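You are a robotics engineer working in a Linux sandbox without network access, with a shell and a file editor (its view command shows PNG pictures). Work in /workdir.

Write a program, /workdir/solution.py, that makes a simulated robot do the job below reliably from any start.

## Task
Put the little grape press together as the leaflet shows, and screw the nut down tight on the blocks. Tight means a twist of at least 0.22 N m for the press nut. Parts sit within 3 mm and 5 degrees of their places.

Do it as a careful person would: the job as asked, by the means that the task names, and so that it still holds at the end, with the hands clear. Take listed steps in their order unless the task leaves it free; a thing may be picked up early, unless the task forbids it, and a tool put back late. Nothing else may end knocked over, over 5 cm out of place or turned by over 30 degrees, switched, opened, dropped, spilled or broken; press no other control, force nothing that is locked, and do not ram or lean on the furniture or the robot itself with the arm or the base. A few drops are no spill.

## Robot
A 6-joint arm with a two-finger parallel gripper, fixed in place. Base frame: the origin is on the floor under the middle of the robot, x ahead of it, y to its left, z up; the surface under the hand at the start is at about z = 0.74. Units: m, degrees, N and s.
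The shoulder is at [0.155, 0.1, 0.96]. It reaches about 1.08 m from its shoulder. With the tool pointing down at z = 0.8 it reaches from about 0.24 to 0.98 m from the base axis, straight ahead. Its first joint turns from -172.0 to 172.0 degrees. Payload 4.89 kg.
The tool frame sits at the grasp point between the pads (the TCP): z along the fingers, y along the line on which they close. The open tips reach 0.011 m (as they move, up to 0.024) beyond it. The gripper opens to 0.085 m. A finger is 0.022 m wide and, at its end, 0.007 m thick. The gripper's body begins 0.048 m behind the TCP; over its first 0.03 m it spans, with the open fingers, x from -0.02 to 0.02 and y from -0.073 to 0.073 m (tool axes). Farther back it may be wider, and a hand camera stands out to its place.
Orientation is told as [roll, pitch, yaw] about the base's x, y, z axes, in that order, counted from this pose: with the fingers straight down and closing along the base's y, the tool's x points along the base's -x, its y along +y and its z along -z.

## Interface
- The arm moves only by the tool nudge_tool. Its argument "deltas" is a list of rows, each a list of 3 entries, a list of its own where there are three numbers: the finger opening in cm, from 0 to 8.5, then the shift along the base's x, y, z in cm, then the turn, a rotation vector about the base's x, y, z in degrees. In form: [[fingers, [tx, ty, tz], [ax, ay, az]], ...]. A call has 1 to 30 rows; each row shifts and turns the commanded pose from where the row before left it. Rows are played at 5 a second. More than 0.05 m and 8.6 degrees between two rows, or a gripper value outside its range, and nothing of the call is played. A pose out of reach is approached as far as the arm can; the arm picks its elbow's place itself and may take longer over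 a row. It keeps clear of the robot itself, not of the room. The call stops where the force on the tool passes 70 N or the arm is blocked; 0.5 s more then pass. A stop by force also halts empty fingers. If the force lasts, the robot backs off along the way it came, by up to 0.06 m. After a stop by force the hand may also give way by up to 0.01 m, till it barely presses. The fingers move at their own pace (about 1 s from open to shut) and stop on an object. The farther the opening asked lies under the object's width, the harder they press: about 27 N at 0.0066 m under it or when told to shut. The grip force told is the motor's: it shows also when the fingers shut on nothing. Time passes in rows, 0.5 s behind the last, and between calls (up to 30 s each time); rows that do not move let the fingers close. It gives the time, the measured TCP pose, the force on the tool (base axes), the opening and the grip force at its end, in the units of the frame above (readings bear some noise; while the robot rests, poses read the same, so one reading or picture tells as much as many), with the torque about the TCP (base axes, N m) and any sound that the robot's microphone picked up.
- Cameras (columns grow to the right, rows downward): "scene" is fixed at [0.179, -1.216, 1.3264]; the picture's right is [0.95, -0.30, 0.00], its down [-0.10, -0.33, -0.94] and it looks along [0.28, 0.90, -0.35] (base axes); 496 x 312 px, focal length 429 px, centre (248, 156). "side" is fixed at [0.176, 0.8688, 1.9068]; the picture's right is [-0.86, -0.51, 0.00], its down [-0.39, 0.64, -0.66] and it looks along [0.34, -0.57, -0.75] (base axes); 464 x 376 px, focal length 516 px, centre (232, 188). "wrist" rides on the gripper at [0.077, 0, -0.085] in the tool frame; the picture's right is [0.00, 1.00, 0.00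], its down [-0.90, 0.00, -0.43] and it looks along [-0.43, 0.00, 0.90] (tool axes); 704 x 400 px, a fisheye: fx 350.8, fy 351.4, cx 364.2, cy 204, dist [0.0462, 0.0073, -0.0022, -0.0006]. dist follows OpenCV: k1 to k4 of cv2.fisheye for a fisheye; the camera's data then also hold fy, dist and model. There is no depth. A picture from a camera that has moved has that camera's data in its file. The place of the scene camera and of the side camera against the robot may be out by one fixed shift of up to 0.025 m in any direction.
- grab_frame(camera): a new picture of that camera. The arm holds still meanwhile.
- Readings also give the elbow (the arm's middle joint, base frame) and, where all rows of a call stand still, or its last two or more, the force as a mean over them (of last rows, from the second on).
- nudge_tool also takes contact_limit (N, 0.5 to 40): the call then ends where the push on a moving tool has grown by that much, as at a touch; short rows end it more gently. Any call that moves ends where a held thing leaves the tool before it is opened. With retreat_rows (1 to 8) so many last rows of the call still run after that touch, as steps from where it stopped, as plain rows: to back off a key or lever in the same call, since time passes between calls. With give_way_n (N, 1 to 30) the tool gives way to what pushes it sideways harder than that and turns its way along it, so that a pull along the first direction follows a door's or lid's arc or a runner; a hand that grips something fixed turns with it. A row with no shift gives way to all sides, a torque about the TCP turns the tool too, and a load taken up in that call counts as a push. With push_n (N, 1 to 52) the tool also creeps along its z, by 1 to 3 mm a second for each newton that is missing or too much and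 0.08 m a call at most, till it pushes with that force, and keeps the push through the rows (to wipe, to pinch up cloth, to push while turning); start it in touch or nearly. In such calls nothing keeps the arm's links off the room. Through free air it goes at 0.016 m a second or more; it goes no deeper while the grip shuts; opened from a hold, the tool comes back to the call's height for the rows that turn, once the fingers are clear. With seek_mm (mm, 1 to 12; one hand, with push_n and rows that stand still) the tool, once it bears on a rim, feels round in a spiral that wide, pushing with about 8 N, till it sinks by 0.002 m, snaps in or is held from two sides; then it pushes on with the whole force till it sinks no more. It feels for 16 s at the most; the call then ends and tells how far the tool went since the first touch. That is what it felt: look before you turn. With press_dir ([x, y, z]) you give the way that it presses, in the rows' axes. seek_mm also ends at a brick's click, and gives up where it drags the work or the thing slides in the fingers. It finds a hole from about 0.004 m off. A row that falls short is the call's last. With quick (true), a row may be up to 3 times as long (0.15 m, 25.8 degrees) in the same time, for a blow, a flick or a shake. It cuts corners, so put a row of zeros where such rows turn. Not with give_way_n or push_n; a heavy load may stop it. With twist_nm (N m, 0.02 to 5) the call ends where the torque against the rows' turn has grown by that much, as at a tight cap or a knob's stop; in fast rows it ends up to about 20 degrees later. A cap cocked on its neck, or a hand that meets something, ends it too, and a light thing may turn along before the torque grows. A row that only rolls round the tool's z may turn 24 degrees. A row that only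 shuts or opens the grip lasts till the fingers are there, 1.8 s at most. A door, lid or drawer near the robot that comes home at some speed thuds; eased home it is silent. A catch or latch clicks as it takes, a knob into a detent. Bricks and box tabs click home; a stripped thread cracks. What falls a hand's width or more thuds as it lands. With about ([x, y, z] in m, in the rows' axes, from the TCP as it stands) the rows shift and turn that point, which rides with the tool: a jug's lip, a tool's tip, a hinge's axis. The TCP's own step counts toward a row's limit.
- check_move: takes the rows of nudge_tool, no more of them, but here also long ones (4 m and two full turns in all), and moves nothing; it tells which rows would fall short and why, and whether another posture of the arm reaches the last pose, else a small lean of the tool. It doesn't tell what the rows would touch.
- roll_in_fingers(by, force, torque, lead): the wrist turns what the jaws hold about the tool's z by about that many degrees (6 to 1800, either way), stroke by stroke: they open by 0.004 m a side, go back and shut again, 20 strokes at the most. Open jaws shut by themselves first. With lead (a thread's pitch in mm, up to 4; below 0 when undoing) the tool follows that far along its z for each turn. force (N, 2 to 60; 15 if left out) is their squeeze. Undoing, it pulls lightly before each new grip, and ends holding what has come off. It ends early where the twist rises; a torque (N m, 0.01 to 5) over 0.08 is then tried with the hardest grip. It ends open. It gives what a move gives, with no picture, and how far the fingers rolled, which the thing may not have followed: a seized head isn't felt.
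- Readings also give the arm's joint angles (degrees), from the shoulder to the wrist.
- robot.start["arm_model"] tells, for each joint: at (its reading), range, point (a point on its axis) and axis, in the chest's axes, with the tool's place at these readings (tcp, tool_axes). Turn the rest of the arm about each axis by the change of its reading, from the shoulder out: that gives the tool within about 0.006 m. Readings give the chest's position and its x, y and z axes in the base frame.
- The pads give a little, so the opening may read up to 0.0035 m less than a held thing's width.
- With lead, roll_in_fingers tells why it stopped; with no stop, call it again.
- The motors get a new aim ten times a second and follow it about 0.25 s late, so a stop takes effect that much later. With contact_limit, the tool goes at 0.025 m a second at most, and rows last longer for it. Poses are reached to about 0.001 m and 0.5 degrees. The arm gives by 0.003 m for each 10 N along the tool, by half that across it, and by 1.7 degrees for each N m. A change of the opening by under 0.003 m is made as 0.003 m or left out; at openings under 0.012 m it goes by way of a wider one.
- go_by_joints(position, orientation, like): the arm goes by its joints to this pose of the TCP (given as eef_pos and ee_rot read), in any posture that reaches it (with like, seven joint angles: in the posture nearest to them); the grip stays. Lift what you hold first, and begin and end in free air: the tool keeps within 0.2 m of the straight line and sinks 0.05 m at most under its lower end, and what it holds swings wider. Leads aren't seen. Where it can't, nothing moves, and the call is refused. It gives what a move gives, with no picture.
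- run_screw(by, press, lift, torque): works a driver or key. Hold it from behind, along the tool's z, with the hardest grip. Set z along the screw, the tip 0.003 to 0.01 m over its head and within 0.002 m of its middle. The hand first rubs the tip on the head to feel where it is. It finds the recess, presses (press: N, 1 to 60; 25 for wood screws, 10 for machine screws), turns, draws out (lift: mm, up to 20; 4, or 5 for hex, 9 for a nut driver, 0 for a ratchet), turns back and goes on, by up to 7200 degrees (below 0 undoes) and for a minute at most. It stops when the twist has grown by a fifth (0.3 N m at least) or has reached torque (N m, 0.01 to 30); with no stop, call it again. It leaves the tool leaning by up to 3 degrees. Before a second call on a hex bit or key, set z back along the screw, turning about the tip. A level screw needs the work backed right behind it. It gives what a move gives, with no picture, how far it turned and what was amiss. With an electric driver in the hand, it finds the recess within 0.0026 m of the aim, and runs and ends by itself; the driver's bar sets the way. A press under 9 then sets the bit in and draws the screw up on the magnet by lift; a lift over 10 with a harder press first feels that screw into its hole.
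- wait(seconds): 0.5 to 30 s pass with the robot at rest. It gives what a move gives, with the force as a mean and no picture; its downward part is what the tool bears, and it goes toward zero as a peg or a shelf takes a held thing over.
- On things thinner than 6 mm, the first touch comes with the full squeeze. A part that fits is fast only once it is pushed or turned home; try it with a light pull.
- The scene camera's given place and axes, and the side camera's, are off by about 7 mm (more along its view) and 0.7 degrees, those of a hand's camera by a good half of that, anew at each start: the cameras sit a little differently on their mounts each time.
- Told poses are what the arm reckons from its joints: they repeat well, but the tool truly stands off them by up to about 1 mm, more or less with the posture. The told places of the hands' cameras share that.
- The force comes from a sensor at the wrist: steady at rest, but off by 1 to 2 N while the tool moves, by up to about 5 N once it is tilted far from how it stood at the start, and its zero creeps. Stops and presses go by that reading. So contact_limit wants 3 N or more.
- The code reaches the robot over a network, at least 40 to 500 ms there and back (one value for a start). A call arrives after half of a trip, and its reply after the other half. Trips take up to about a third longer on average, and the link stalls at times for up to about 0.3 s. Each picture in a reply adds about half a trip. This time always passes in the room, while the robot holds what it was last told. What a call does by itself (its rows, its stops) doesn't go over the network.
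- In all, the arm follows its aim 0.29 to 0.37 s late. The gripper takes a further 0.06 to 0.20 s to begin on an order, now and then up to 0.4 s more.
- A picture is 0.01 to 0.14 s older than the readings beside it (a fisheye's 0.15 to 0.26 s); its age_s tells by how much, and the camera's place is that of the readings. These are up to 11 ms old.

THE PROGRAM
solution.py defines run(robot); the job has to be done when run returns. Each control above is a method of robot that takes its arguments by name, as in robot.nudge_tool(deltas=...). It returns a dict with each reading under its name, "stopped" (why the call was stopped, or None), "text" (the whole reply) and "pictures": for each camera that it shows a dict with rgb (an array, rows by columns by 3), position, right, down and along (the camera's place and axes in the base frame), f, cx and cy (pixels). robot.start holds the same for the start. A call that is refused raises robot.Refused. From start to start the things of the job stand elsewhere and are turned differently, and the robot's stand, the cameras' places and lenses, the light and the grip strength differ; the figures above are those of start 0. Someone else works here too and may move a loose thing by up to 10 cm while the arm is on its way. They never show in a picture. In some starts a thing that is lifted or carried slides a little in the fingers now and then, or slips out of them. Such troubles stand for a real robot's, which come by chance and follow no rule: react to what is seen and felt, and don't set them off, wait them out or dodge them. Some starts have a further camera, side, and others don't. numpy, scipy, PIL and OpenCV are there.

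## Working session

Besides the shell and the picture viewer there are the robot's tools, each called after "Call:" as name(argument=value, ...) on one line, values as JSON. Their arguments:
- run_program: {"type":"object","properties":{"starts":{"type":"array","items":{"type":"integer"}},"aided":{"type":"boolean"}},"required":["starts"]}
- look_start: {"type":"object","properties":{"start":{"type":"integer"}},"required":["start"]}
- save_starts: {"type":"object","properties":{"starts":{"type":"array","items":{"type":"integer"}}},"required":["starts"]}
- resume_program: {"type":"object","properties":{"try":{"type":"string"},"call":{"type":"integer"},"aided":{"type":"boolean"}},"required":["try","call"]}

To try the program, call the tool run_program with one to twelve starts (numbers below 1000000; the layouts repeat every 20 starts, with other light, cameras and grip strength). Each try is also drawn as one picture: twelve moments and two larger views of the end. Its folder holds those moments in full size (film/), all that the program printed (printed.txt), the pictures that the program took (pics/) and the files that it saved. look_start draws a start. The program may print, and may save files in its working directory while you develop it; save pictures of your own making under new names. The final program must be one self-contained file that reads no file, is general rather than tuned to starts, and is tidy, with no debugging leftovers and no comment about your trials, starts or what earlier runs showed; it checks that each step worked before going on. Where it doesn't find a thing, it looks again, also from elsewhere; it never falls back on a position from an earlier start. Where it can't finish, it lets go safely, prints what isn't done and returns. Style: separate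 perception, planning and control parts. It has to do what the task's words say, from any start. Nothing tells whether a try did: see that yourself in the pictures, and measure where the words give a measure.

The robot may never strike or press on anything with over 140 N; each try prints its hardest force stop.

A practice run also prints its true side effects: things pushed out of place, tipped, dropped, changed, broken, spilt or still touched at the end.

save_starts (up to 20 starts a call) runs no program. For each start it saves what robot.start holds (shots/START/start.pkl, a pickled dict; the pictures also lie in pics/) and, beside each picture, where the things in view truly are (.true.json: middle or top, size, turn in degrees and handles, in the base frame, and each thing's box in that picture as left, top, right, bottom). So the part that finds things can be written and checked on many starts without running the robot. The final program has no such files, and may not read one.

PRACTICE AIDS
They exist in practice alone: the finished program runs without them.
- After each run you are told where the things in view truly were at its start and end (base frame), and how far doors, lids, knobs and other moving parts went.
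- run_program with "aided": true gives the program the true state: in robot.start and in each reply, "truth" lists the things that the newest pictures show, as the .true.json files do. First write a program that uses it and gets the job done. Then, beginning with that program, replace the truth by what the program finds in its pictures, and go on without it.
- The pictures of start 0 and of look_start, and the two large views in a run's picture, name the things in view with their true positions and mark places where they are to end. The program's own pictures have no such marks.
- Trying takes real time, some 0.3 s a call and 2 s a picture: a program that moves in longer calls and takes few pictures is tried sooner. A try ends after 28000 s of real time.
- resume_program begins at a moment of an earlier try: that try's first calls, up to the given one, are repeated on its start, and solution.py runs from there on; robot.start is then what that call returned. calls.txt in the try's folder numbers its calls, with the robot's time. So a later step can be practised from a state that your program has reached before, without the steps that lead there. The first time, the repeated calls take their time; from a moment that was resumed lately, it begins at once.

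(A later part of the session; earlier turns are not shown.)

```bash
cd /workdir && wc -l src/*.py dev/*.py && cat src/a_geometry.py src/b_models.py
```

```text
  237 src/a_geometry.py
  183 src/b_models.py
  409 src/c_perception.py
   91 src/d_kinematics.py
  160 src/e_planning.py
   63 src/f_arm.py
  154 src/g_task.py
    5 dev/build.py
   33 dev/geo.py
   13 dev/lay.py
   29 dev/load.py
  149 dev/meas.py
   15 dev/mont.py
   24 dev/o_detect.py
   14 dev/ortho.py
   41 dev/replay.py
   40 dev/t_gather.py
   25 dev/t_log.py
   17 dev/t_probe.py
   33 dev/xlib.py
 1735 total
"""Assemble the little grape press as its leaflet shows and screw the nut down.

The file has five parts: geometry, models of the parts, perception, planning and control.
Lengths are in metres and angles in degrees unless a name says otherwise.
"""
import functools
import itertools

import cv2
import numpy as np
from scipy import ndimage
from scipy.spatial.transform import Rotation

MM = 0.001


# ======================================================================================
# Geometry
# ======================================================================================

def shift(x=0.0, y=0.0, z=0.0):
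    pose = np.eye(4)
    pose[:3, 3] = x, y, z
    return pose


def turn(axis, degrees):
    pose = np.eye(4)
    pose[:3, :3] = Rotation.from_euler(axis, degrees, degrees=True).as_matrix()
    return pose


def upright(x, y, z, yaw=0.0):
    return shift(x, y, z) @ turn("z", yaw)


def twist(vector):
    """The pose for three shifts and a rotation vector in radians."""
    pose = shift(*vector[:3])
    pose[:3, :3] = Rotation.from_rotvec(vector[3:]).as_matrix()
    return pose


def untwist(pose):
    return np.concatenate([pose[:3, 3], Rotation.from_matrix(pose[:3, :3]).as_rotvec()])


def inverse(pose):
    result = np.eye(4)
    result[:3, :3] = pose[:3, :3].T
    result[:3, 3] = -pose[:3, :3].T @ pose[:3, 3]
    return result


def apply(pose, points):
    return np.asarray(points, float) @ pose[:3, :3].T + pose[:3, 3]


def unit(vectors):
    return vectors / (np.linalg.norm(vectors, axis=-1, keepdims=True) + 1e-12)


def wrap(degrees, period=360.0):
    return (degrees + period / 2) % period - period / 2


def yaw_of(pose):
    return float(np.degrees(np.arctan2(pose[1, 0], pose[0, 0])))


def tilt_of(pose):
    return float(np.degrees(np.arccos(np.clip(pose[2, 2], -1, 1))))


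def gap(first, second):
    """Distance and angle between two poses."""
    difference = untwist(inverse(first) @ second)
    return float(np.linalg.norm(difference[:3])), float(np.degrees(np.linalg.norm(difference[3:])))


class Solid:
    """A box in its own frame, which may be turned down to a cylinder and bored along its z."""

    def __init__(self, low, high, colour, frame=None, outer=None, inner=None):
        self.low, self.high = np.array(low, float), np.array(high, float)
        self.colour, self.outer, self.inner = colour, outer, inner
        self.frame = np.eye(4) if frame is None else frame
        self.into = inverse(self.frame)

    @staticmethod
    def _within_radius(eye, rays, radius):
        a = rays[:, 0] ** 2 + rays[:, 1] ** 2 + 1e-15
        b = rays[:, :2] @ eye[:2]
        square = b * b - a * (eye[:2] @ eye[:2] - radius * radius)
        root = np.sqrt(np.maximum(square, 0))
        return np.where(square > 0, (-b - root) / a, np.inf), np.where(square > 0, (-b + root) / a, -np.inf)

    def hit(self, eye, rays, grow=0.0):
        """How far each ray from the eye goes till it enters the solid (inf if it misses)."""
        eye, rays = apply(self.into, eye), rays @ self.into[:3, :3].T
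        slope = 1.0 / np.where(np.abs(rays) < 1e-12, 1e-12, rays)
        first, second = (self.low - grow - eye) * slope, (self.high + grow - eye) * slope
        enter, leave = np.minimum(first, second).max(1), np.maximum(first, second).min(1)
        if self.outer:
            near, far = self._within_radius(eye, rays, self.outer + grow)
            enter, leave = np.maximum(enter, near), np.minimum(leave, far)
        if self.inner:
            near, far = self._within_radius(eye, rays, self.inner - grow)
            enter = np.where((enter > near) & (enter < far), far, enter)
        return np.where((enter < leave) & (enter > 0), enter, np.inf)

    def distance(self, points):
        """Signed distance of points from the solid (a lower bound near rounded corners)."""
        points = apply(self.into, points)
        beyond = np.maximum(self.low - points, points - self.high)
        if self.outer:
            radius = np.hypot(points[:, 0], points[:, 1])
            radial = np.maximum(radius - self.outer, (self.inner or -1.0) - radius)
            beyond = np.stack([np.maximum(radial, beyond[:, :2].max(1)), beyond[:, 2]], 1)
        return np.linalg.norm(np.maximum(beyond, 0), axis=1) + np.minimum(beyond.max(1), 0)

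    def skin(self, spacing):
        """Points on and just under the surface, about that far apart."""
        axes = [np.linspace(low, high, int(np.ceil((high - low) / spacing)) + 1) for low, high in zip(self.low, self.high)]
        points = np.stack(np.meshgrid(*axes), -1).reshape(-1, 3)
        if self.outer:
            radius = np.hypot(points[:, 0], points[:, 1]) + 1e-9
            wanted = np.clip(radius, self.inner or 0.0, self.outer)
            points[:, :2] *= (wanted / radius)[:, None]
            points = points[np.abs(wanted - radius) < spacing]
        points = apply(self.frame, points)
        return points[self.distance(points) > -0.5 * spacing]


class Shape:
    """A rigid thing: solids that hide and collide, and points along the edges that pictures show."""

    SPACING = 2.0 * MM

    def __init__(self, name):
        self.name = name
        self.solids, self.balls = [], []
        self.points, self.tangents = np.zeros((0, 3)), np.zeros((0, 3))

    def box(self, low, high, colour, frame=None):
        self.solids.append(Solid(low, high, colour, frame))

    def tube(self, outer, bottom, top, colour, inner=None, frame=None):
        self.solids.append(Solid((-outer, -outer, bottom), (outer, outer, top), colour, frame, outer, inner))

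    def _add(self, points, tangents, frame):
        frame = np.eye(4) if frame is None else frame
        self.points = np.vstack([self.points, apply(frame, points)])
        self.tangents = np.vstack([self.tangents, tangents @ frame[:3, :3].T])

    def line(self, start, end, frame=None):
        start, end = np.array(start, float), np.array(end, float)
        length = np.linalg.norm(end - start)
        count = max(1, int(round(length / self.SPACING - 1.03)))
        along = ((np.arange(count) + 1) / (count + 1))[:, None]
        self._add(start + along * (end - start), np.tile((end - start) / length, (count, 1)), frame)

    def loop(self, corners, frame=None):
        for start, end in zip(corners, list(corners[1:]) + [corners[0]]):
            self.line(start, end, frame)

    def rectangle(self, half_x, half_y, z, frame=None):
        self.loop([(-half_x, -half_y, z), (half_x, -half_y, z), (half_x, half_y, z), (-half_x, half_y, z)], frame)

    def arc(self, radius, z, count, start=0.0, end=360.0):
        angle = np.radians(start + (np.arange(count) + 0.5) / count * (end - start))
        cos, sin = np.cos(angle), np.sin(angle)
        self._add(np.stack([radius * cos, radius * sin, np.full(count, z)], 1),
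                  np.stack([-sin, cos, np.zeros(count)], 1), None)

    def include(self, other, frame):
        for solid in other.solids:
            self.solids.append(Solid(solid.low, solid.high, solid.colour, frame @ solid.frame, solid.outer, solid.inner))
        self._add(other.points, other.tangents, frame)

    def edges(self, eye):
        """Edge points and their directions, with the outlines of balls as seen from the eye."""
        points, tangents = [self.points], [self.tangents]
        angle = np.linspace(0, 2 * np.pi, 16, endpoint=False)[:, None]
        for centre, radius in self.balls:
            sight = unit(centre - eye)
            across = unit(np.cross(sight, (1.0, 0.013, 0.0)))
            spokes = np.cos(angle) * across + np.sin(angle) * np.cross(sight, across)
            points.append(centre + radius * spokes)
            tangents.append(np.cross(sight, spokes))
        return np.vstack(points), np.vstack(tangents)

    @functools.lru_cache(maxsize=None)
    def skin(self, spacing, colour=None):
        return np.vstack([solid.skin(spacing) for solid in self.solids if colour in (None, solid.colour)])

    def ball(self):
        """The middle and the radius of a ball round the whole shape."""
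        corners = np.vstack([apply(solid.frame, list(itertools.product(*zip(solid.low, solid.high))))
                             for solid in self.solids])
        middle = (corners.min(0) + corners.max(0)) / 2
        return middle, float(np.linalg.norm(corners - middle, axis=1).max())

    @property
    def colour(self):
        return self.solids[0].colour


class Thing:
    """A shape at a pose."""

    def __init__(self, shape, pose):
        self.shape, self.pose = shape, np.array(pose)

    @property
    def middle(self):
        return apply(self.pose, self.shape.ball[0])

    def distance(self, points):
        points = apply(inverse(self.pose), points)
        return np.min([solid.distance(points) for solid in self.shape.solids], axis=0)


def cast(things, eye, rays, grow=0.0):
    """Follow rays into a set of things: the distance to the first hit and the colour met there."""
    depth, colour = np.full(len(rays), np.inf), np.zeros(len(rays), int)
    for thing in things:
        aside = np.linalg.norm(np.cross(rays, thing.middle - eye), axis=1)
        near = np.flatnonzero(aside < thing.shape.ball[1] + 2 * abs(grow))
        into = inverse(thing.pose)
        local_eye, local_rays = apply(into, eye), rays[near] @ into[:3, :3].T
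        for solid in thing.shape.solids if len(near) else ():
            reach = solid.hit(local_eye, local_rays, grow)
            nearer = reach < depth[near]
            depth[near[nearer]], colour[near[nearer]] = reach[nearer], solid.colour
    return depth, colour


# ======================================================================================
# Models of the parts and of the hand, each in a frame at the middle of its underside
# ======================================================================================

WOOD, RED, STEEL, BLACK, PAPER = 1, 2, 3, 4, 5


def mm(*values):
    return np.array(values) * MM if len(values) > 1 else values[0] * MM


NOTCH_INNER, NOTCH_OUTER, NOTCH_DEPTH = mm(17.5, 38.4, 3.0)
BAR_HALF_WIDTH, BAR_OFFSET = mm(9.0, 28.0)
BLOCK_HALF_LENGTH, BLOCK_HEIGHT, BOARD_HEIGHT = mm(43.0, 38.0, 36.0)
STAVE_HALF_WIDTH, STAVE_HALF_THICKNESS, STAVE_HEIGHT = mm(18.0, 5.0, 100.0)
HOOP_INNER, HOOP_OUTER, HOOP_BAND, HOOP_HEIGHT = mm(61.7, 79.0, 15.5, 26.0)
NUT_HUB, NUT_HEIGHT = mm(15.5, 36.0)
PRESS_FLOOR, PRESS_RING, STACK_TOP, SPINDLE_TOP = mm(45.0, 65.0, 145.0, 173.0)
SLOTS = [turn("z", 40 * k) @ shift(0, mm(65)) for k in range(9)]
RACK_FLOOR = mm(8.0)
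RACK_PLACES = [shift(mm(52) * i, mm(45) * j, RACK_FLOOR) for i in (-1, 0, 1) for j in (-1, 0, 1)]


def notched_top(half_length, height):
    """The outline of a bar's top with its two notches, from one end to the other."""
    low = height - NOTCH_DEPTH
    half = [(-half_length, height), (-NOTCH_OUTER, height), (-NOTCH_OUTER, low), (-NOTCH_INNER, low),
            (-NOTCH_INNER, height)]
    return half + [(-x, z) for x, z in half[::-1]]


def add_bar(shape, outline, y, half_length, height, underside):
    """Add a notched bar that lies along x."""
    near, far = y - BAR_HALF_WIDTH, y + BAR_HALF_WIDTH
    for side in (near, far):
        shape.loop([(x, side, z) for x, z in outline])
    for x, z in outline:
        shape.line((x, near, z), (x, far, z))
    shape.box((-half_length, near, underside), (half_length, far, height - NOTCH_DEPTH), WOOD)
    for start, end in ((-half_length, -NOTCH_OUTER), (-NOTCH_INNER, NOTCH_INNER), (NOTCH_OUTER, half_length)):
        shape.box((start, near, 0), (end, far, height), WOOD)


def make_block():
    shape = Shape("block")
    top = notched_top(BLOCK_HALF_LENGTH, BLOCK_HEIGHT)
    outline = top + [(x, BLOCK_HEIGHT - z) for x, z in top[::-1]]
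    add_bar(shape, outline, 0.0, BLOCK_HALF_LENGTH, BLOCK_HEIGHT, NOTCH_DEPTH)
    return shape


def make_board():
    shape = Shape("half board")
    radius, flat, plate, half_length = mm(54.4, 7.6, 11.4, 40.0)
    outline = [(-half_length, plate)] + notched_top(half_length, BOARD_HEIGHT) + [(half_length, plate)]
    add_bar(shape, outline, BAR_OFFSET, half_length, BOARD_HEIGHT, 0.0)
    shape.solids.append(Solid((-radius, flat, 0), (radius, radius, plate), WOOD, outer=radius))
    corner, angle = np.sqrt(radius ** 2 - flat ** 2), np.degrees(np.arcsin(flat / radius))
    for z in (0.0, plate):
        shape.arc(radius, z, 70, angle, 180 - angle)
        shape.line((-corner, flat, z), (corner, flat, z))
    for x in (-corner, corner):
        shape.line((x, flat, 0), (x, flat, plate))
    return shape


def make_stave():
    """Its foot is tapered to lead it into a slot."""
    shape = Shape("stave")
    x, y, taper = STAVE_HALF_WIDTH, STAVE_HALF_THICKNESS, mm(6)
    shape.box((-x, -y, taper), (x, y, STAVE_HEIGHT), WOOD)
    shape.box((mm(1) - x, mm(1) - y, 0), (x - mm(1), y - mm(1), taper), WOOD)
    shape.rectangle(x - mm(0.2), y - mm(0.2), STAVE_HEIGHT - mm(0.2))
    shape.rectangle(x - mm(1), y - mm(1), 0.0)
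    for corner in itertools.product((mm(0.2) - x, x - mm(0.2)), (mm(0.2) - y, y - mm(0.2))):
        shape.line((*corner, taper), (*corner, STAVE_HEIGHT))
    return shape


def make_rack():
    shape = Shape("rack")
    shape.box(mm(-88, -62, 0), mm(88, 62, 8), WOOD)
    for row, side in itertools.product((-45, 0, 45), (-10, 10)):
        shape.box(mm(-85, row + side - 4, 0), mm(85, row + side + 4, 26), WOOD)
        shape.rectangle(*mm(85, 4, 26), shift(0, mm(row + side)))
    return shape


def make_full_rack():
    shape = Shape("rack of staves")
    shape.include(RACK, np.eye(4))
    for place in RACK_PLACES:
        shape.include(STAVE, place)
    return shape


def make_hoop():
    shape = Shape("hoop")
    shape.tube(HOOP_OUTER, HOOP_BAND, HOOP_HEIGHT, WOOD, HOOP_INNER)
    shape.tube(HOOP_OUTER, 0.0, HOOP_BAND, BLACK, mm(75))
    for radius, z in itertools.product((HOOP_INNER, HOOP_OUTER), (HOOP_BAND, HOOP_HEIGHT)):
        shape.arc(radius, z, 120)
    for radius in (mm(75), HOOP_OUTER):
        shape.arc(radius, 0.0, 120)
    return shape


def make_nut():
    shape = Shape("nut")
    flange, thickness, bore, reach, level, rod, ball = mm(36.0, 6.0, 6.2, 48.0, 27.0, 4.0, 7.5)
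    shape.tube(flange, 0.0, thickness, RED)
    shape.tube(NUT_HUB, 0.0, NUT_HEIGHT, RED)
    shape.tube(rod, -reach, reach, RED, frame=shift(0, 0, level) @ turn("y", 90))
    for radius, z, count in ((flange, 0.0, 60), (flange, thickness, 60), (NUT_HUB, thickness, 30),
                             (NUT_HUB, NUT_HEIGHT, 40), (bore, NUT_HEIGHT, 20)):
        shape.arc(radius, z, count)
    for x in (-reach, reach):
        shape.balls.append((np.array([x, 0, level]), ball))
        shape.tube(0.75 * ball, level - 0.65 * ball, level + 0.65 * ball, RED, frame=shift(x))
    return shape


def make_press():
    shape = Shape("press")
    inner, outer, pan_inner, pan_outer, rim, base, rib, rib_top = mm(55.3, 80, 105, 109, 61, 30, 6.6, 53)
    shape.tube(pan_outer, base, PRESS_FLOOR, RED)
    shape.tube(pan_outer, base, rim, RED, pan_inner)
    shape.tube(outer, base, PRESS_RING, RED, inner)
    shape.box((-inner, -rib, base), (inner, rib, rib_top), RED)
    shape.box(mm(-18, -135, 36), mm(18, -105, 58), RED)
    shape.tube(mm(6), PRESS_FLOOR, SPINDLE_TOP, STEEL)
    for slot in SLOTS:
        shape.rectangle(*mm(18.4, 5.35), PRESS_RING, slot)
    for radius, z, count in ((inner, PRESS_RING, 100), (outer, PRESS_RING, 100), (inner, PRESS_FLOOR, 40)):
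        shape.arc(radius, z, count)
    for radius in (pan_inner, pan_outer):
        shape.arc(radius, rim, 120, -78, 258)
    for y in (-rib, rib):
        shape.line((mm(-53), y, rib_top), (mm(53), y, rib_top))
    return shape


def make_leaflet():
    """Its frame is at the middle of its lower edge, with y pointing to its back."""
    shape = Shape("leaflet")
    shape.box(mm(-218, 0, 0), mm(218, 12, 305), PAPER, turn("x", -27))
    return shape


BLOCK, BOARD, STAVE, RACK, HOOP = make_block(), make_board(), make_stave(), make_rack(), make_hoop()
FULL_RACK, NUT, PRESS, LEAFLET = make_full_rack(), make_nut(), make_press(), make_leaflet()

WIDEST = mm(85.0)
CAMERA_ON_TOOL = shift(0.077, 0, -0.0838) @ turn("y", -25.537) @ turn("z", 90)


def tip_reach(opening):
    """How far the finger tips stand out beyond the tool point; the fingers swing on links."""
    return mm(11 - 44) + np.sqrt(mm(57.5) ** 2 - (mm(37) - (WIDEST - min(opening, WIDEST)) / 2) ** 2)


@functools.lru_cache(maxsize=None)
def make_hand(millimetres):
    """The gripper and its camera in the tool frame, at an opening."""
    shape, half, tip = Shape("hand"), millimetres / 2, tip_reach(mm(millimetres)) / MM
    for fingers_side in (np.eye(4), turn("z", 180)):
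        shape.box(mm(-11, half, tip - 37.5), mm(11, half + 7.5, tip), BLACK, fingers_side)
        shape.box(mm(-8, half + 1, tip - 16), mm(8, half + 11, tip - 5), BLACK, fingers_side)
        shape.box(mm(-8.5, half + 1, tip - 37.5), mm(8.5, half + 13, tip - 16), BLACK, fingers_side)
        shape.box(mm(-14, half + 1, tip - 55), mm(14, min(half + 33, 73), tip - 35), BLACK, fingers_side)
    shape.box(mm(-20, -half / 2 - 52, -78), mm(20, half / 2 + 52, -40), BLACK)
    shape.box(mm(-24, -45, -105), mm(24, 45, -78), BLACK)
    shape.tube(mm(40), mm(-190), mm(-100), BLACK)
    shape.tube(mm(60), mm(-300), mm(-170), BLACK)
    shape.box(mm(-57, -20, -132), mm(-25, 20, -86), BLACK)
    shape.box(mm(38, -16, -135), mm(100, 16, -86), BLACK)
    return shape


def hand_at(tool, opening):
    return Thing(make_hand(int(round(opening / MM))), tool)
```

```bash
cd /workdir && cat src/c_perception.py
```

```text
# ======================================================================================
# Perception
# ======================================================================================

def ramp(values, low, high):
    return np.clip((values - low) / (high - low), 0.0, 1.0)


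def sample(image, pixels, interpolation=cv2.INTER_LINEAR):
    """Look up an image at an array of pixels; outside it reads zero."""
    flat = pixels.reshape(-1, 2).astype(np.float32)
    grid = np.resize(flat, (-(-len(flat) // 1024), 1024, 2))
    values = cv2.remap(image, grid, None, interpolation).reshape(-1, *image.shape[2:])
    return values[:len(flat)].reshape(*pixels.shape[:-1], *image.shape[2:])


class Optics:
    """What is learnt about a camera: how it really sits on its mount, and its colour cast."""

    def __init__(self):
        self.offset, self.grey = np.eye(4), np.zeros(2, np.float32)


class View:
    """One picture. For the wrist camera, the opening tells where the fingers hide it."""

    def __init__(self, picture, optics, opening=None):
        axes = np.array([picture[name] for name in ("right", "down", "along")]).T
        self.told = shift(*picture["position"])
        self.told[:3, :3] = Rotation.from_matrix(axes).as_matrix()
        self.optics, self.opening = optics, opening
        self.focal = np.array([picture["f"], picture.get("fy", picture["f"])])
        self.centre = np.array([picture["cx"], picture["cy"]])
        self.distortion = np.array(picture["dist"]) if picture.get("model") == "fisheye" else None
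        self.rgb = np.asarray(picture["rgb"])
        self.size = np.array(self.rgb.shape[1::-1])

    @property
    def pose(self):
        return self.told @ self.optics.offset

    @property
    def eye(self):
        return self.pose[:3, 3]

    @property
    def tool(self):
        return self.told @ inverse(CAMERA_ON_TOOL)

    @property
    def hand(self):
        return [] if self.opening is None else [hand_at(self.tool, self.opening)]

    def _bend(self, angle):
        if self.distortion is None:
            return np.tan(np.minimum(angle, 1.4))
        return angle * np.polyval([*self.distortion[::-1], 1.0], np.minimum(angle, 1.4) ** 2)

    def project(self, points, pose=None):
        local = apply(inverse(self.pose if pose is None else pose), points)
        aside = np.hypot(local[..., 0], local[..., 1]) + 1e-12
        return local[..., :2] * (self._bend(np.arctan2(aside, local[..., 2])) / aside)[..., None] * self.focal + self.centre

    def rays(self, pixels):
        flat = (pixels - self.centre) / self.focal
        aside, table = np.linalg.norm(flat, axis=-1) + 1e-12, np.linspace(0, 1.4, 600)
        angle = np.interp(aside, self._bend(table), table)
        local = np.concatenate([flat * (np.sin(angle) / aside)[..., None], np.cos(angle)[..., None]], -1)
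        return local @ self.pose[:3, :3].T

    def shows(self, pixels, margin=2.0):
        return np.all((pixels > margin) & (pixels < self.size - 1 - margin), axis=-1)

    def image(self):
        return cv2.GaussianBlur(self.rgb.astype(np.float32), (0, 0), 0.6)

    def clear(self):
        """One where the hand hides nothing, zero elsewhere."""
        columns, rows = np.meshgrid(*(np.arange(1.5, size, 4) for size in self.size))
        rays = self.rays(np.stack([columns, rows], -1).reshape(-1, 2))
        free = np.isinf(cast(self.hand, self.eye, rays, mm(2))[0]).reshape(rows.shape)
        return cv2.resize(free.astype(np.float32), tuple(self.size))

    @property
    def chroma(self):
        """The logarithms of red over green and of green over blue."""
        levels = np.log(cv2.GaussianBlur(self.image, (0, 0), 0.6) + 6.0)
        return levels[..., :2] - levels[..., 1:]

    @functools.lru_cache(maxsize=64)
    def _likeness(self, colour, grey):
        redness, yellowness = np.moveaxis(self.chroma - grey, -1, 0)
        reddish = ramp(redness - 1.6 * yellowness, -0.1, 0.15)
        if colour == RED:
            likeness = reddish * ramp(redness, 0.15, 0.35)
        else:
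            warmth = (yellowness + 0.5 * redness) * (0.85 + 0.35 * ramp(self.image[..., 0], 130, 220))
            likeness = (1 - reddish) * ramp(warmth, 0.15, 0.31) * ramp(redness, -0.03, 0.05)
        return ((2 * likeness - 1) * self.clear).astype(np.float32)

    def likeness(self, colour):
        """From -1 to 1, how much each pixel has that colour; zero where the hand is."""
        return self._likeness(colour, tuple(self.optics.grey))

    def edge_field(self, blur):
        """How strongly edges run each way: the two traceless parts of the structure tensor."""
        across, down = (cv2.Sobel(self.image, cv2.CV_32F, *order, scale=0.125) for order in ((1, 0), (0, 1)))
        xx, yy, xy = (across * across).sum(2), (down * down).sum(2), (across * down).sum(2)
        return cv2.GaussianBlur(np.dstack([xx - yy, 2 * xy]) / (xx + yy + 60.0)[..., None], (0, 0), blur)


# ---- Finding things by their colour and outline ----------------------------------------

def square_grid(centre, half, step, z):
    line = np.arange(-half, half + 1) * step
    x, y = np.meshgrid(centre[0] + line, centre[1] + line)
    return np.stack([x, y, np.full(x.shape, z)], -1)


def mosaic(views, images, grid):
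    """Blend one image of each view on a level grid, favouring the views from straight above."""
    total, weights = 0.0, 1e-9
    for view, image in zip(views, images):
        pixels = view.project(grid)
        weight = sample(view.clear, pixels) * unit(view.eye - grid)[..., 2] ** 6
        total, weights = total + weight * sample(image, pixels), weights + weight
    return (total / weights).astype(np.float32)


def learn_grey(views, centre):
    """Take the colour cast from the bare table, which is most of what lies round the press."""
    grid = square_grid(centre, 30, 0.01, centre[2]).reshape(-1, 3)
    grid = grid[np.linalg.norm(grid - centre, axis=1) > 0.14]
    found = [sample(view.chroma, view.project(grid))[sample(view.clear, view.project(grid)) > 0.9] for view in views]
    found = np.vstack(found)
    grey = np.percentile(found, 35, axis=0)
    for _ in range(5):
        grey = found[np.linalg.norm(found - grey, axis=1) < 0.06].mean(0)
    views[0].optics.grey = grey.astype(np.float32)


def reddest_spot(view, base, level):
    """Where, within the arm's reach, a view shows the largest red thing; None if there is none."""
    grid = square_grid(base, 100, 0.01, level)
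    redness = ndimage.gaussian_filter(np.maximum(sample(view.likeness(RED), view.project(grid)), 0), 6)
    redness *= np.abs(np.linalg.norm(grid[..., :2] - base, axis=-1) - 0.65) < 0.35
    return grid.reshape(-1, 3)[redness.argmax()] if redness.max() > 0.3 else None


def find_leaflet(views, centre, facing):
    """The leaflet, from the white bar that its lower margin makes on the table; it faces the robot."""
    step, half = mm(4), 62
    grid = square_grid(centre, 190, step, centre[2])
    brightness = [view.image.min(2) / np.median(view.image.min(2)[view.clear > 0.9]) for view in views]
    picture = mosaic(views, brightness, grid)
    picture = np.clip(picture / np.percentile(picture[np.linalg.norm(grid - centre, axis=-1) < 0.25], 80), 0.92, 1.5)
    best = (0.03, None)
    for yaw in facing - 90 + np.arange(-70, 71, 2):
        x, y = np.moveaxis(apply(turn("z", -yaw), square_grid((0, 0), half, step, 0))[..., :2] / MM, -1, 0)
        zones = [(abs(x) < 210) & (y > 2) & (y < 16), (abs(x) < 210) & (y < -2) & (y > -20),
                 (abs(x - 232) < 10) & (abs(y - 8) < 12), (abs(x + 232) < 10) & (abs(y - 8) < 12)]
        inside, *round_it = (cv2.filter2D(picture, -1, (zone / zone.sum()).astype(np.float32)) for zone in zones)
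        score = (np.mean(round_it, 0) + np.max(round_it, 0)) / -2 + inside
        score[np.linalg.norm(grid - centre, axis=-1) > 0.5] = 0
        if score.max() > best[0]:
            best = score.max(), Thing(LEAFLET, upright(*grid.reshape(-1, 3)[score.argmax()], yaw))
    return best[1]


def cell_size(shape):
    return mm(2.0) if shape.ball[1] < mm(90) else mm(3.0)


def outline_kernel(shape, pose, eye):
    """The shape's outline on the level through its middle: positive inside, negative on a band round it."""
    step, middle = cell_size(shape), apply(pose, shape.ball[0])
    half = int(1.3 * shape.ball[1] / step) + 5

    def shadow(points):
        points = apply(pose, points)
        points = eye + (points - eye) * ((middle[2] - eye[2]) / (points[:, 2] - eye[2]))[:, None]
        cells = np.clip(np.round((points[:, :2] - middle[:2]) / step).astype(int) + half, 0, 2 * half)
        mask = np.zeros((2 * half + 1, 2 * half + 1), np.uint8)
        mask[cells[:, 1], cells[:, 0]] = 1
        return cv2.morphologyEx(mask, cv2.MORPH_CLOSE, np.ones((3, 3), np.uint8))

    inside, whole = shadow(shape.skin(step, shape.colour)), shadow(shape.skin(step))
    band = cv2.dilate(whole, cv2.getStructuringElement(cv2.MORPH_ELLIPSE, (9, 9))) - whole
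    return (inside / inside.sum() - band / band.sum()).astype(np.float32) / 2


def best_views(views, point, radius, count):
    """The views that show the surroundings of a point whole, near and from above."""
    ring = point + radius * np.array([(0, 0, 0), (1, 0, 0), (-1, 0, 0), (0, 1, 0), (0, -1, 0)])
    ranked = []
    for view in views:
        sight, shown = view.eye - point, sample(view.clear, view.project(ring)).mean()
        if shown > 0.7:
            ranked.append((shown ** 4 * unit(sight)[2] ** 2 / np.linalg.norm(sight), len(ranked), view))
    return [view for *_, view in sorted(ranked, reverse=True)[:count]]


def turned_on_spot(thing, degrees):
    return shift(*thing.middle) @ turn("z", degrees) @ shift(*-thing.middle) @ thing.pose


def match_outline(views, guess, spread, turns=range(0, 360, 10)):
    """Shift and turn a thing on the table till its outline fits best; gives it with its score, 1 at most."""
    shape, step = guess.shape, cell_size(guess.shape)
    views, slack = best_views(views, guess.middle, 0.6 * shape.ball[1], 3), int(spread / step)
    best, flats = (guess, 0.0), None
    for degrees in turns if views else ():
        pose = turned_on_spot(guess, degrees)
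        kernels = [outline_kernel(shape, pose, view.eye) for view in views]
        if flats is None:
            grid = square_grid(guess.middle, len(kernels[0]) // 2 + slack, step, guess.middle[2])
            flats = [sample(view.likeness(shape.colour), view.project(grid)) for view in views]
        scores = np.mean([cv2.matchTemplate(flat, kernel, cv2.TM_CCORR) for flat, kernel in zip(flats, kernels)], 0)
        if scores.max() > best[1]:
            row, column = np.array(np.unravel_index(scores.argmax(), scores.shape)) - slack
            best = Thing(shape, shift(column * step, row * step) @ pose), float(scores.max())
    return best


def find_outlines(views, model, centre, radius, count, known=()):
    """The likeliest free places, within a radius, for things that rest like the model: (thing, score) pairs."""
    shape, step = model.shape, cell_size(model.shape)
    grid = square_grid(centre, int((radius + shape.ball[1]) / step), step, model.middle[2])
    above = model.middle + (0, 0, 1.0)
    kernel = np.mean([outline_kernel(shape, turned_on_spot(model, angle), above) for angle in range(0, 360, 30)], 0)
    picture = mosaic(views, [(view.likeness(shape.colour) + 1) * view.clear for view in views], grid)
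    promise = cv2.filter2D(picture, -1, kernel) * (np.linalg.norm(grid[..., :2] - centre[:2], axis=-1) < radius)
    peaks = (promise == ndimage.maximum_filter(promise, int(mm(36) / step))) & (promise > 0.1)
    guesses = (Thing(shape, shift(*(spot - model.middle)) @ model.pose) for spot in grid[peaks][np.argsort(-promise[peaks])])
    guesses = (guess for guess in guesses if not any(thing.distance([guess.middle])[0] < mm(12) for thing in known))
    return [match_outline(views, guess, mm(24)) for guess in itertools.islice(guesses, count)]


def overlap(first, second):
    """Whether one thing reaches well into the other."""
    if np.linalg.norm(first.middle - second.middle) > first.shape.ball[1] + second.shape.ball[1]:
        return False
    return second.distance(apply(first.pose, first.shape.skin(mm(6)))).min() < mm(-3.5)


def pick_distinct(matches, wanted, known, least=0.55):
    """The best matches that do not share a place, as many of each shape as are wanted."""
    found = []
    for thing, score in sorted(matches, key=lambda match: -match[1]):
        missing = wanted.count(thing.shape) > sum(other.shape is thing.shape for other in found)
        if score > least and missing and not any(overlap(thing, other) for other in found + known):
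            found.append(thing)
    return found


# ---- Measuring a thing by its edges -----------------------------------------------------

def freedom(x=0.0, y=0.0, z=0.0, roll=0.0, pitch=0.0, yaw=0.0):
    """How far a pose may be off along and about the axes of a frame, given in mm and degrees."""
    return np.concatenate([np.array([x, y, z]) * MM, np.radians([roll, pitch, yaw])]) + 1e-7


def displaced(thing, frame, step):
    return Thing(thing.shape, frame @ twist(step) @ inverse(frame) @ thing.pose)


def edges_in_view(view, thing, others, margin):
    """The thing's edge points that the view shows: in its frame, as pixels, and their normals in the picture."""
    local, tangents = thing.shape.edges(apply(inverse(thing.pose), view.eye))
    points, tangents = apply(thing.pose, local), tangents @ thing.pose[:3, :3].T
    pixels, rays = view.project(points), unit(points - view.eye)
    distance = np.linalg.norm(points - view.eye, axis=1)
    shown = view.shows(pixels, margin + 2) & (np.linalg.norm(np.cross(rays, tangents), axis=1) > 0.25)
    shown &= cast([thing], view.eye, rays, mm(-0.5))[0] > distance
    shown &= cast(others, view.eye, rays, mm(-0.2))[0] > distance - mm(1)
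    shown &= cast(view.hand, view.eye, rays, mm(0.5))[0] > distance
    along = unit(view.project(points + 1e-4 * tangents) - pixels)
    return local[shown], pixels[shown], np.stack([-along[:, 1], along[:, 0]], 1)[shown]


def match_edges(view, thing, others, reach):
    """Look across each shown edge point, up to so many pixels, for the edge in the picture."""
    local, pixels, normals = edges_in_view(view, thing, others, reach)
    if not len(local):
        return local, pixels, normals, 0
    offsets = np.arange(-reach - 1, reach + 1.01, 0.5)
    across = pixels[:, None] + offsets[None, :, None] * normals[:, None]
    along = np.stack([normals[:, 1], -normals[:, 0]], 1)[:, None]
    profile = np.mean([sample(view.image, across + aside * along, cv2.INTER_CUBIC) for aside in (-1.5, 0, 1.5)], 0)
    slope = np.linalg.norm(profile[:, 2:] - profile[:, :-2], axis=2)
    before, here, after, offsets = slope[:, :-2], slope[:, 1:-1], slope[:, 2:], offsets[2:-2]
    merit = ((here > before) & (here >= after) & (here > 4)) * np.sqrt(here) * np.exp(-(offsets / reach) ** 2)
    rows = np.flatnonzero(merit.max(1) > 0)
    peak = merit[rows].argmax(1)
    before, here, after = before[rows, peak], here[rows, peak], after[rows, peak]
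    found = offsets[peak] + 0.25 * (before - after) / (before - 2 * here + after - 1e-9)
    return local[rows], pixels[rows] + found[:, None] * normals[rows], normals[rows], len(local)


def least_misfit(misfit, spread, start, tolerance, worth):
    """Robust Gauss-Newton steps on a misfit in pixels, held near zero by each unknown's spread.

    Neighbouring points share their errors, so all of them count for no more than `worth` points.
    """
    step = start.copy()
    for _ in range(3):
        residual = misfit(step)
        slopes = np.stack([(misfit(step + 1e-6 * axis) - residual) / 1e-6 if free > 1e-6 else 0 * residual
                           for axis, free in zip(np.eye(len(step)), spread)], 1)
        weighted = slopes.T / (1 + (residual / tolerance) ** 2) ** 1.5 * min(1.0, worth / max(len(residual), 1))
        step -= np.linalg.solve(weighted @ slopes + np.diag(spread ** -2.0), weighted @ residual + step / spread ** 2)
    return step


def lock_on(views, thing, others, frame, spread):
    """Try many poses, ever closer together, for the one whose edges lie best on those in the pictures."""
    shown = [edges_in_view(view, thing, others, 0) for view in views]
    random, centre = np.random.default_rng(0), np.zeros(6)
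    for narrowing, blur in ((1.0, 2.0), (0.4, 1.4), (0.15, 0.8)):
        steps = centre + narrowing * spread * random.normal(size=(400, 6))
        steps[0] = centre
        poses = np.array([displaced(thing, frame, step).pose for step in steps])
        merit = -0.002 * ((steps / spread) ** 2).sum(1)
        for view, (local, _, normals) in zip(views, shown):
            if len(local) > 10:
                every = len(local) // 300 + 1
                points = np.einsum("kij,nj->kni", poses[:, :3, :3], local[::every]) + poses[:, None, :3, 3]
                x, y = normals[::every].T
                field = sample(view.edge_field(blur), view.project(points))
                merit += (field[..., 0] * (x * x - y * y) + field[..., 1] * 2 * x * y).mean(1) / len(views)
        centre = steps[merit.argmax()]
    return centre


def measure(views, thing, others, spread, frame=None, search=True):
    """Fit a thing's edges to the pictures, with the freedom given in a frame (else level, at its middle).

    Gives the thing as fitted and the share of its shown edge points that have an edge under them.
    """
    frame = upright(*thing.middle, yaw_of(thing.pose)) if frame is None else frame
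    step = lock_on(views, thing, others, frame, spread) if search else np.zeros(6)
    for reach in (4, 3, 2, 2):
        matches = [match_edges(view, displaced(thing, frame, step), others, reach) for view in views]

        def misfit(step):
            pose = displaced(thing, frame, step).pose
            return np.concatenate([((view.project(apply(pose, local)) - pixels) * normals).sum(1)
                                   for view, (local, pixels, normals, _) in zip(views, matches)])

        step = least_misfit(misfit, spread, step, reach / 5, 150 * len(views))
    support = np.sum(np.abs(misfit(step)) < 0.8) / max(sum(match[3] for match in matches), 30)
    return displaced(thing, frame, step), float(support)


def find_press(view, spot):
    """The press near a spot, or None. Its slots give its turn but for ninths, and its rib tells which."""
    matches = find_outlines([view], Thing(PRESS, shift(0, 0, spot[2])), spot, 0.2, 2)
    press, score = max(matches, key=lambda match: match[1], default=(None, 0.0))
    if score < 0.6:
        return None
    press = measure([view], press, [], freedom(2.5, 2.5, 4, yaw=14))[0]
    ninths = (Thing(PRESS, press.pose @ turn("z", angle)) for angle in range(0, 360, 40))
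    press, support = max((measure([view], ninth, [], freedom(1, 1, 2, yaw=1), search=False) for ninth in ninths),
                         key=lambda fit: fit[1])
    return press if support > 0.5 else None


def calibrate(views, press):
    """Find how the camera sits on the hand, from views of the press; gives the press and the edge support."""
    optics, frame = views[0].optics, press.pose
    spread = np.concatenate([freedom(20, 20, 5, 0, 0, 10), freedom(4, 4, 4, 0.5, 0.5, 0.5)])
    seen = [measure([view], match_outline([view], press, mm(15), [0])[0], [], freedom(2, 2, 4, 0, 0, 3))[0] for view in views]
    step = np.zeros(12)
    for reach in (3, 3, 2, 2):
        matches = [match_edges(view, thing, [], reach) for view, thing in zip(views, seen)]

        def misfit(step):
            pose, offset = displaced(press, frame, step[:6]).pose, twist(step[6:])
            return np.concatenate([((view.project(apply(pose, local), view.told @ offset) - pixels) * normals).sum(1)
                                   for view, (local, pixels, normals, _) in zip(views, matches)])

        for tolerance in (8.0, 2.0, 0.5):
            step = least_misfit(misfit, spread, step, tolerance, 500 * len(views))
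        optics.offset = twist(step[6:])
        seen = [displaced(press, frame, step[:6])] * len(views)
    return seen[0], float(np.sum(np.abs(misfit(step)) < 0.8) / max(sum(match[3] for match in matches), 30))


def colour_agreement(view, thing, others):
    """How well the thing's colour fills its outline and ends there: 1 at best, None if it is not in view."""
    outline = view.project(apply(thing.pose, thing.shape.skin(mm(6))))
    low, high = np.maximum(outline.min(0) - 14, 0), np.minimum(outline.max(0) + 14, view.size - 1)
    pixels = np.stack(np.meshgrid(np.arange(low[0], high[0], 2), np.arange(low[1], high[1], 2)), -1).reshape(-1, 2)
    if len(pixels) < 50:
        return None
    rays = view.rays(pixels)
    depth, colour = cast([thing], view.eye, rays, mm(-1))
    rest = cast(others + view.hand, view.eye, rays, mm(1.5))[0]
    inside = (depth < rest) & (colour == thing.shape.colour)
    band = np.isinf(cast([thing], view.eye, rays, mm(1))[0]) & np.isfinite(cast([thing], view.eye, rays, mm(7))[0])
    band &= np.isinf(rest)
    if inside.sum() < 25:
        return None
    likeness = sample(view.likeness(thing.shape.colour), pixels)
    return float(likeness[inside].mean() - (likeness[band].mean() if band.sum() > 25 else -1.0)) / 2
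```

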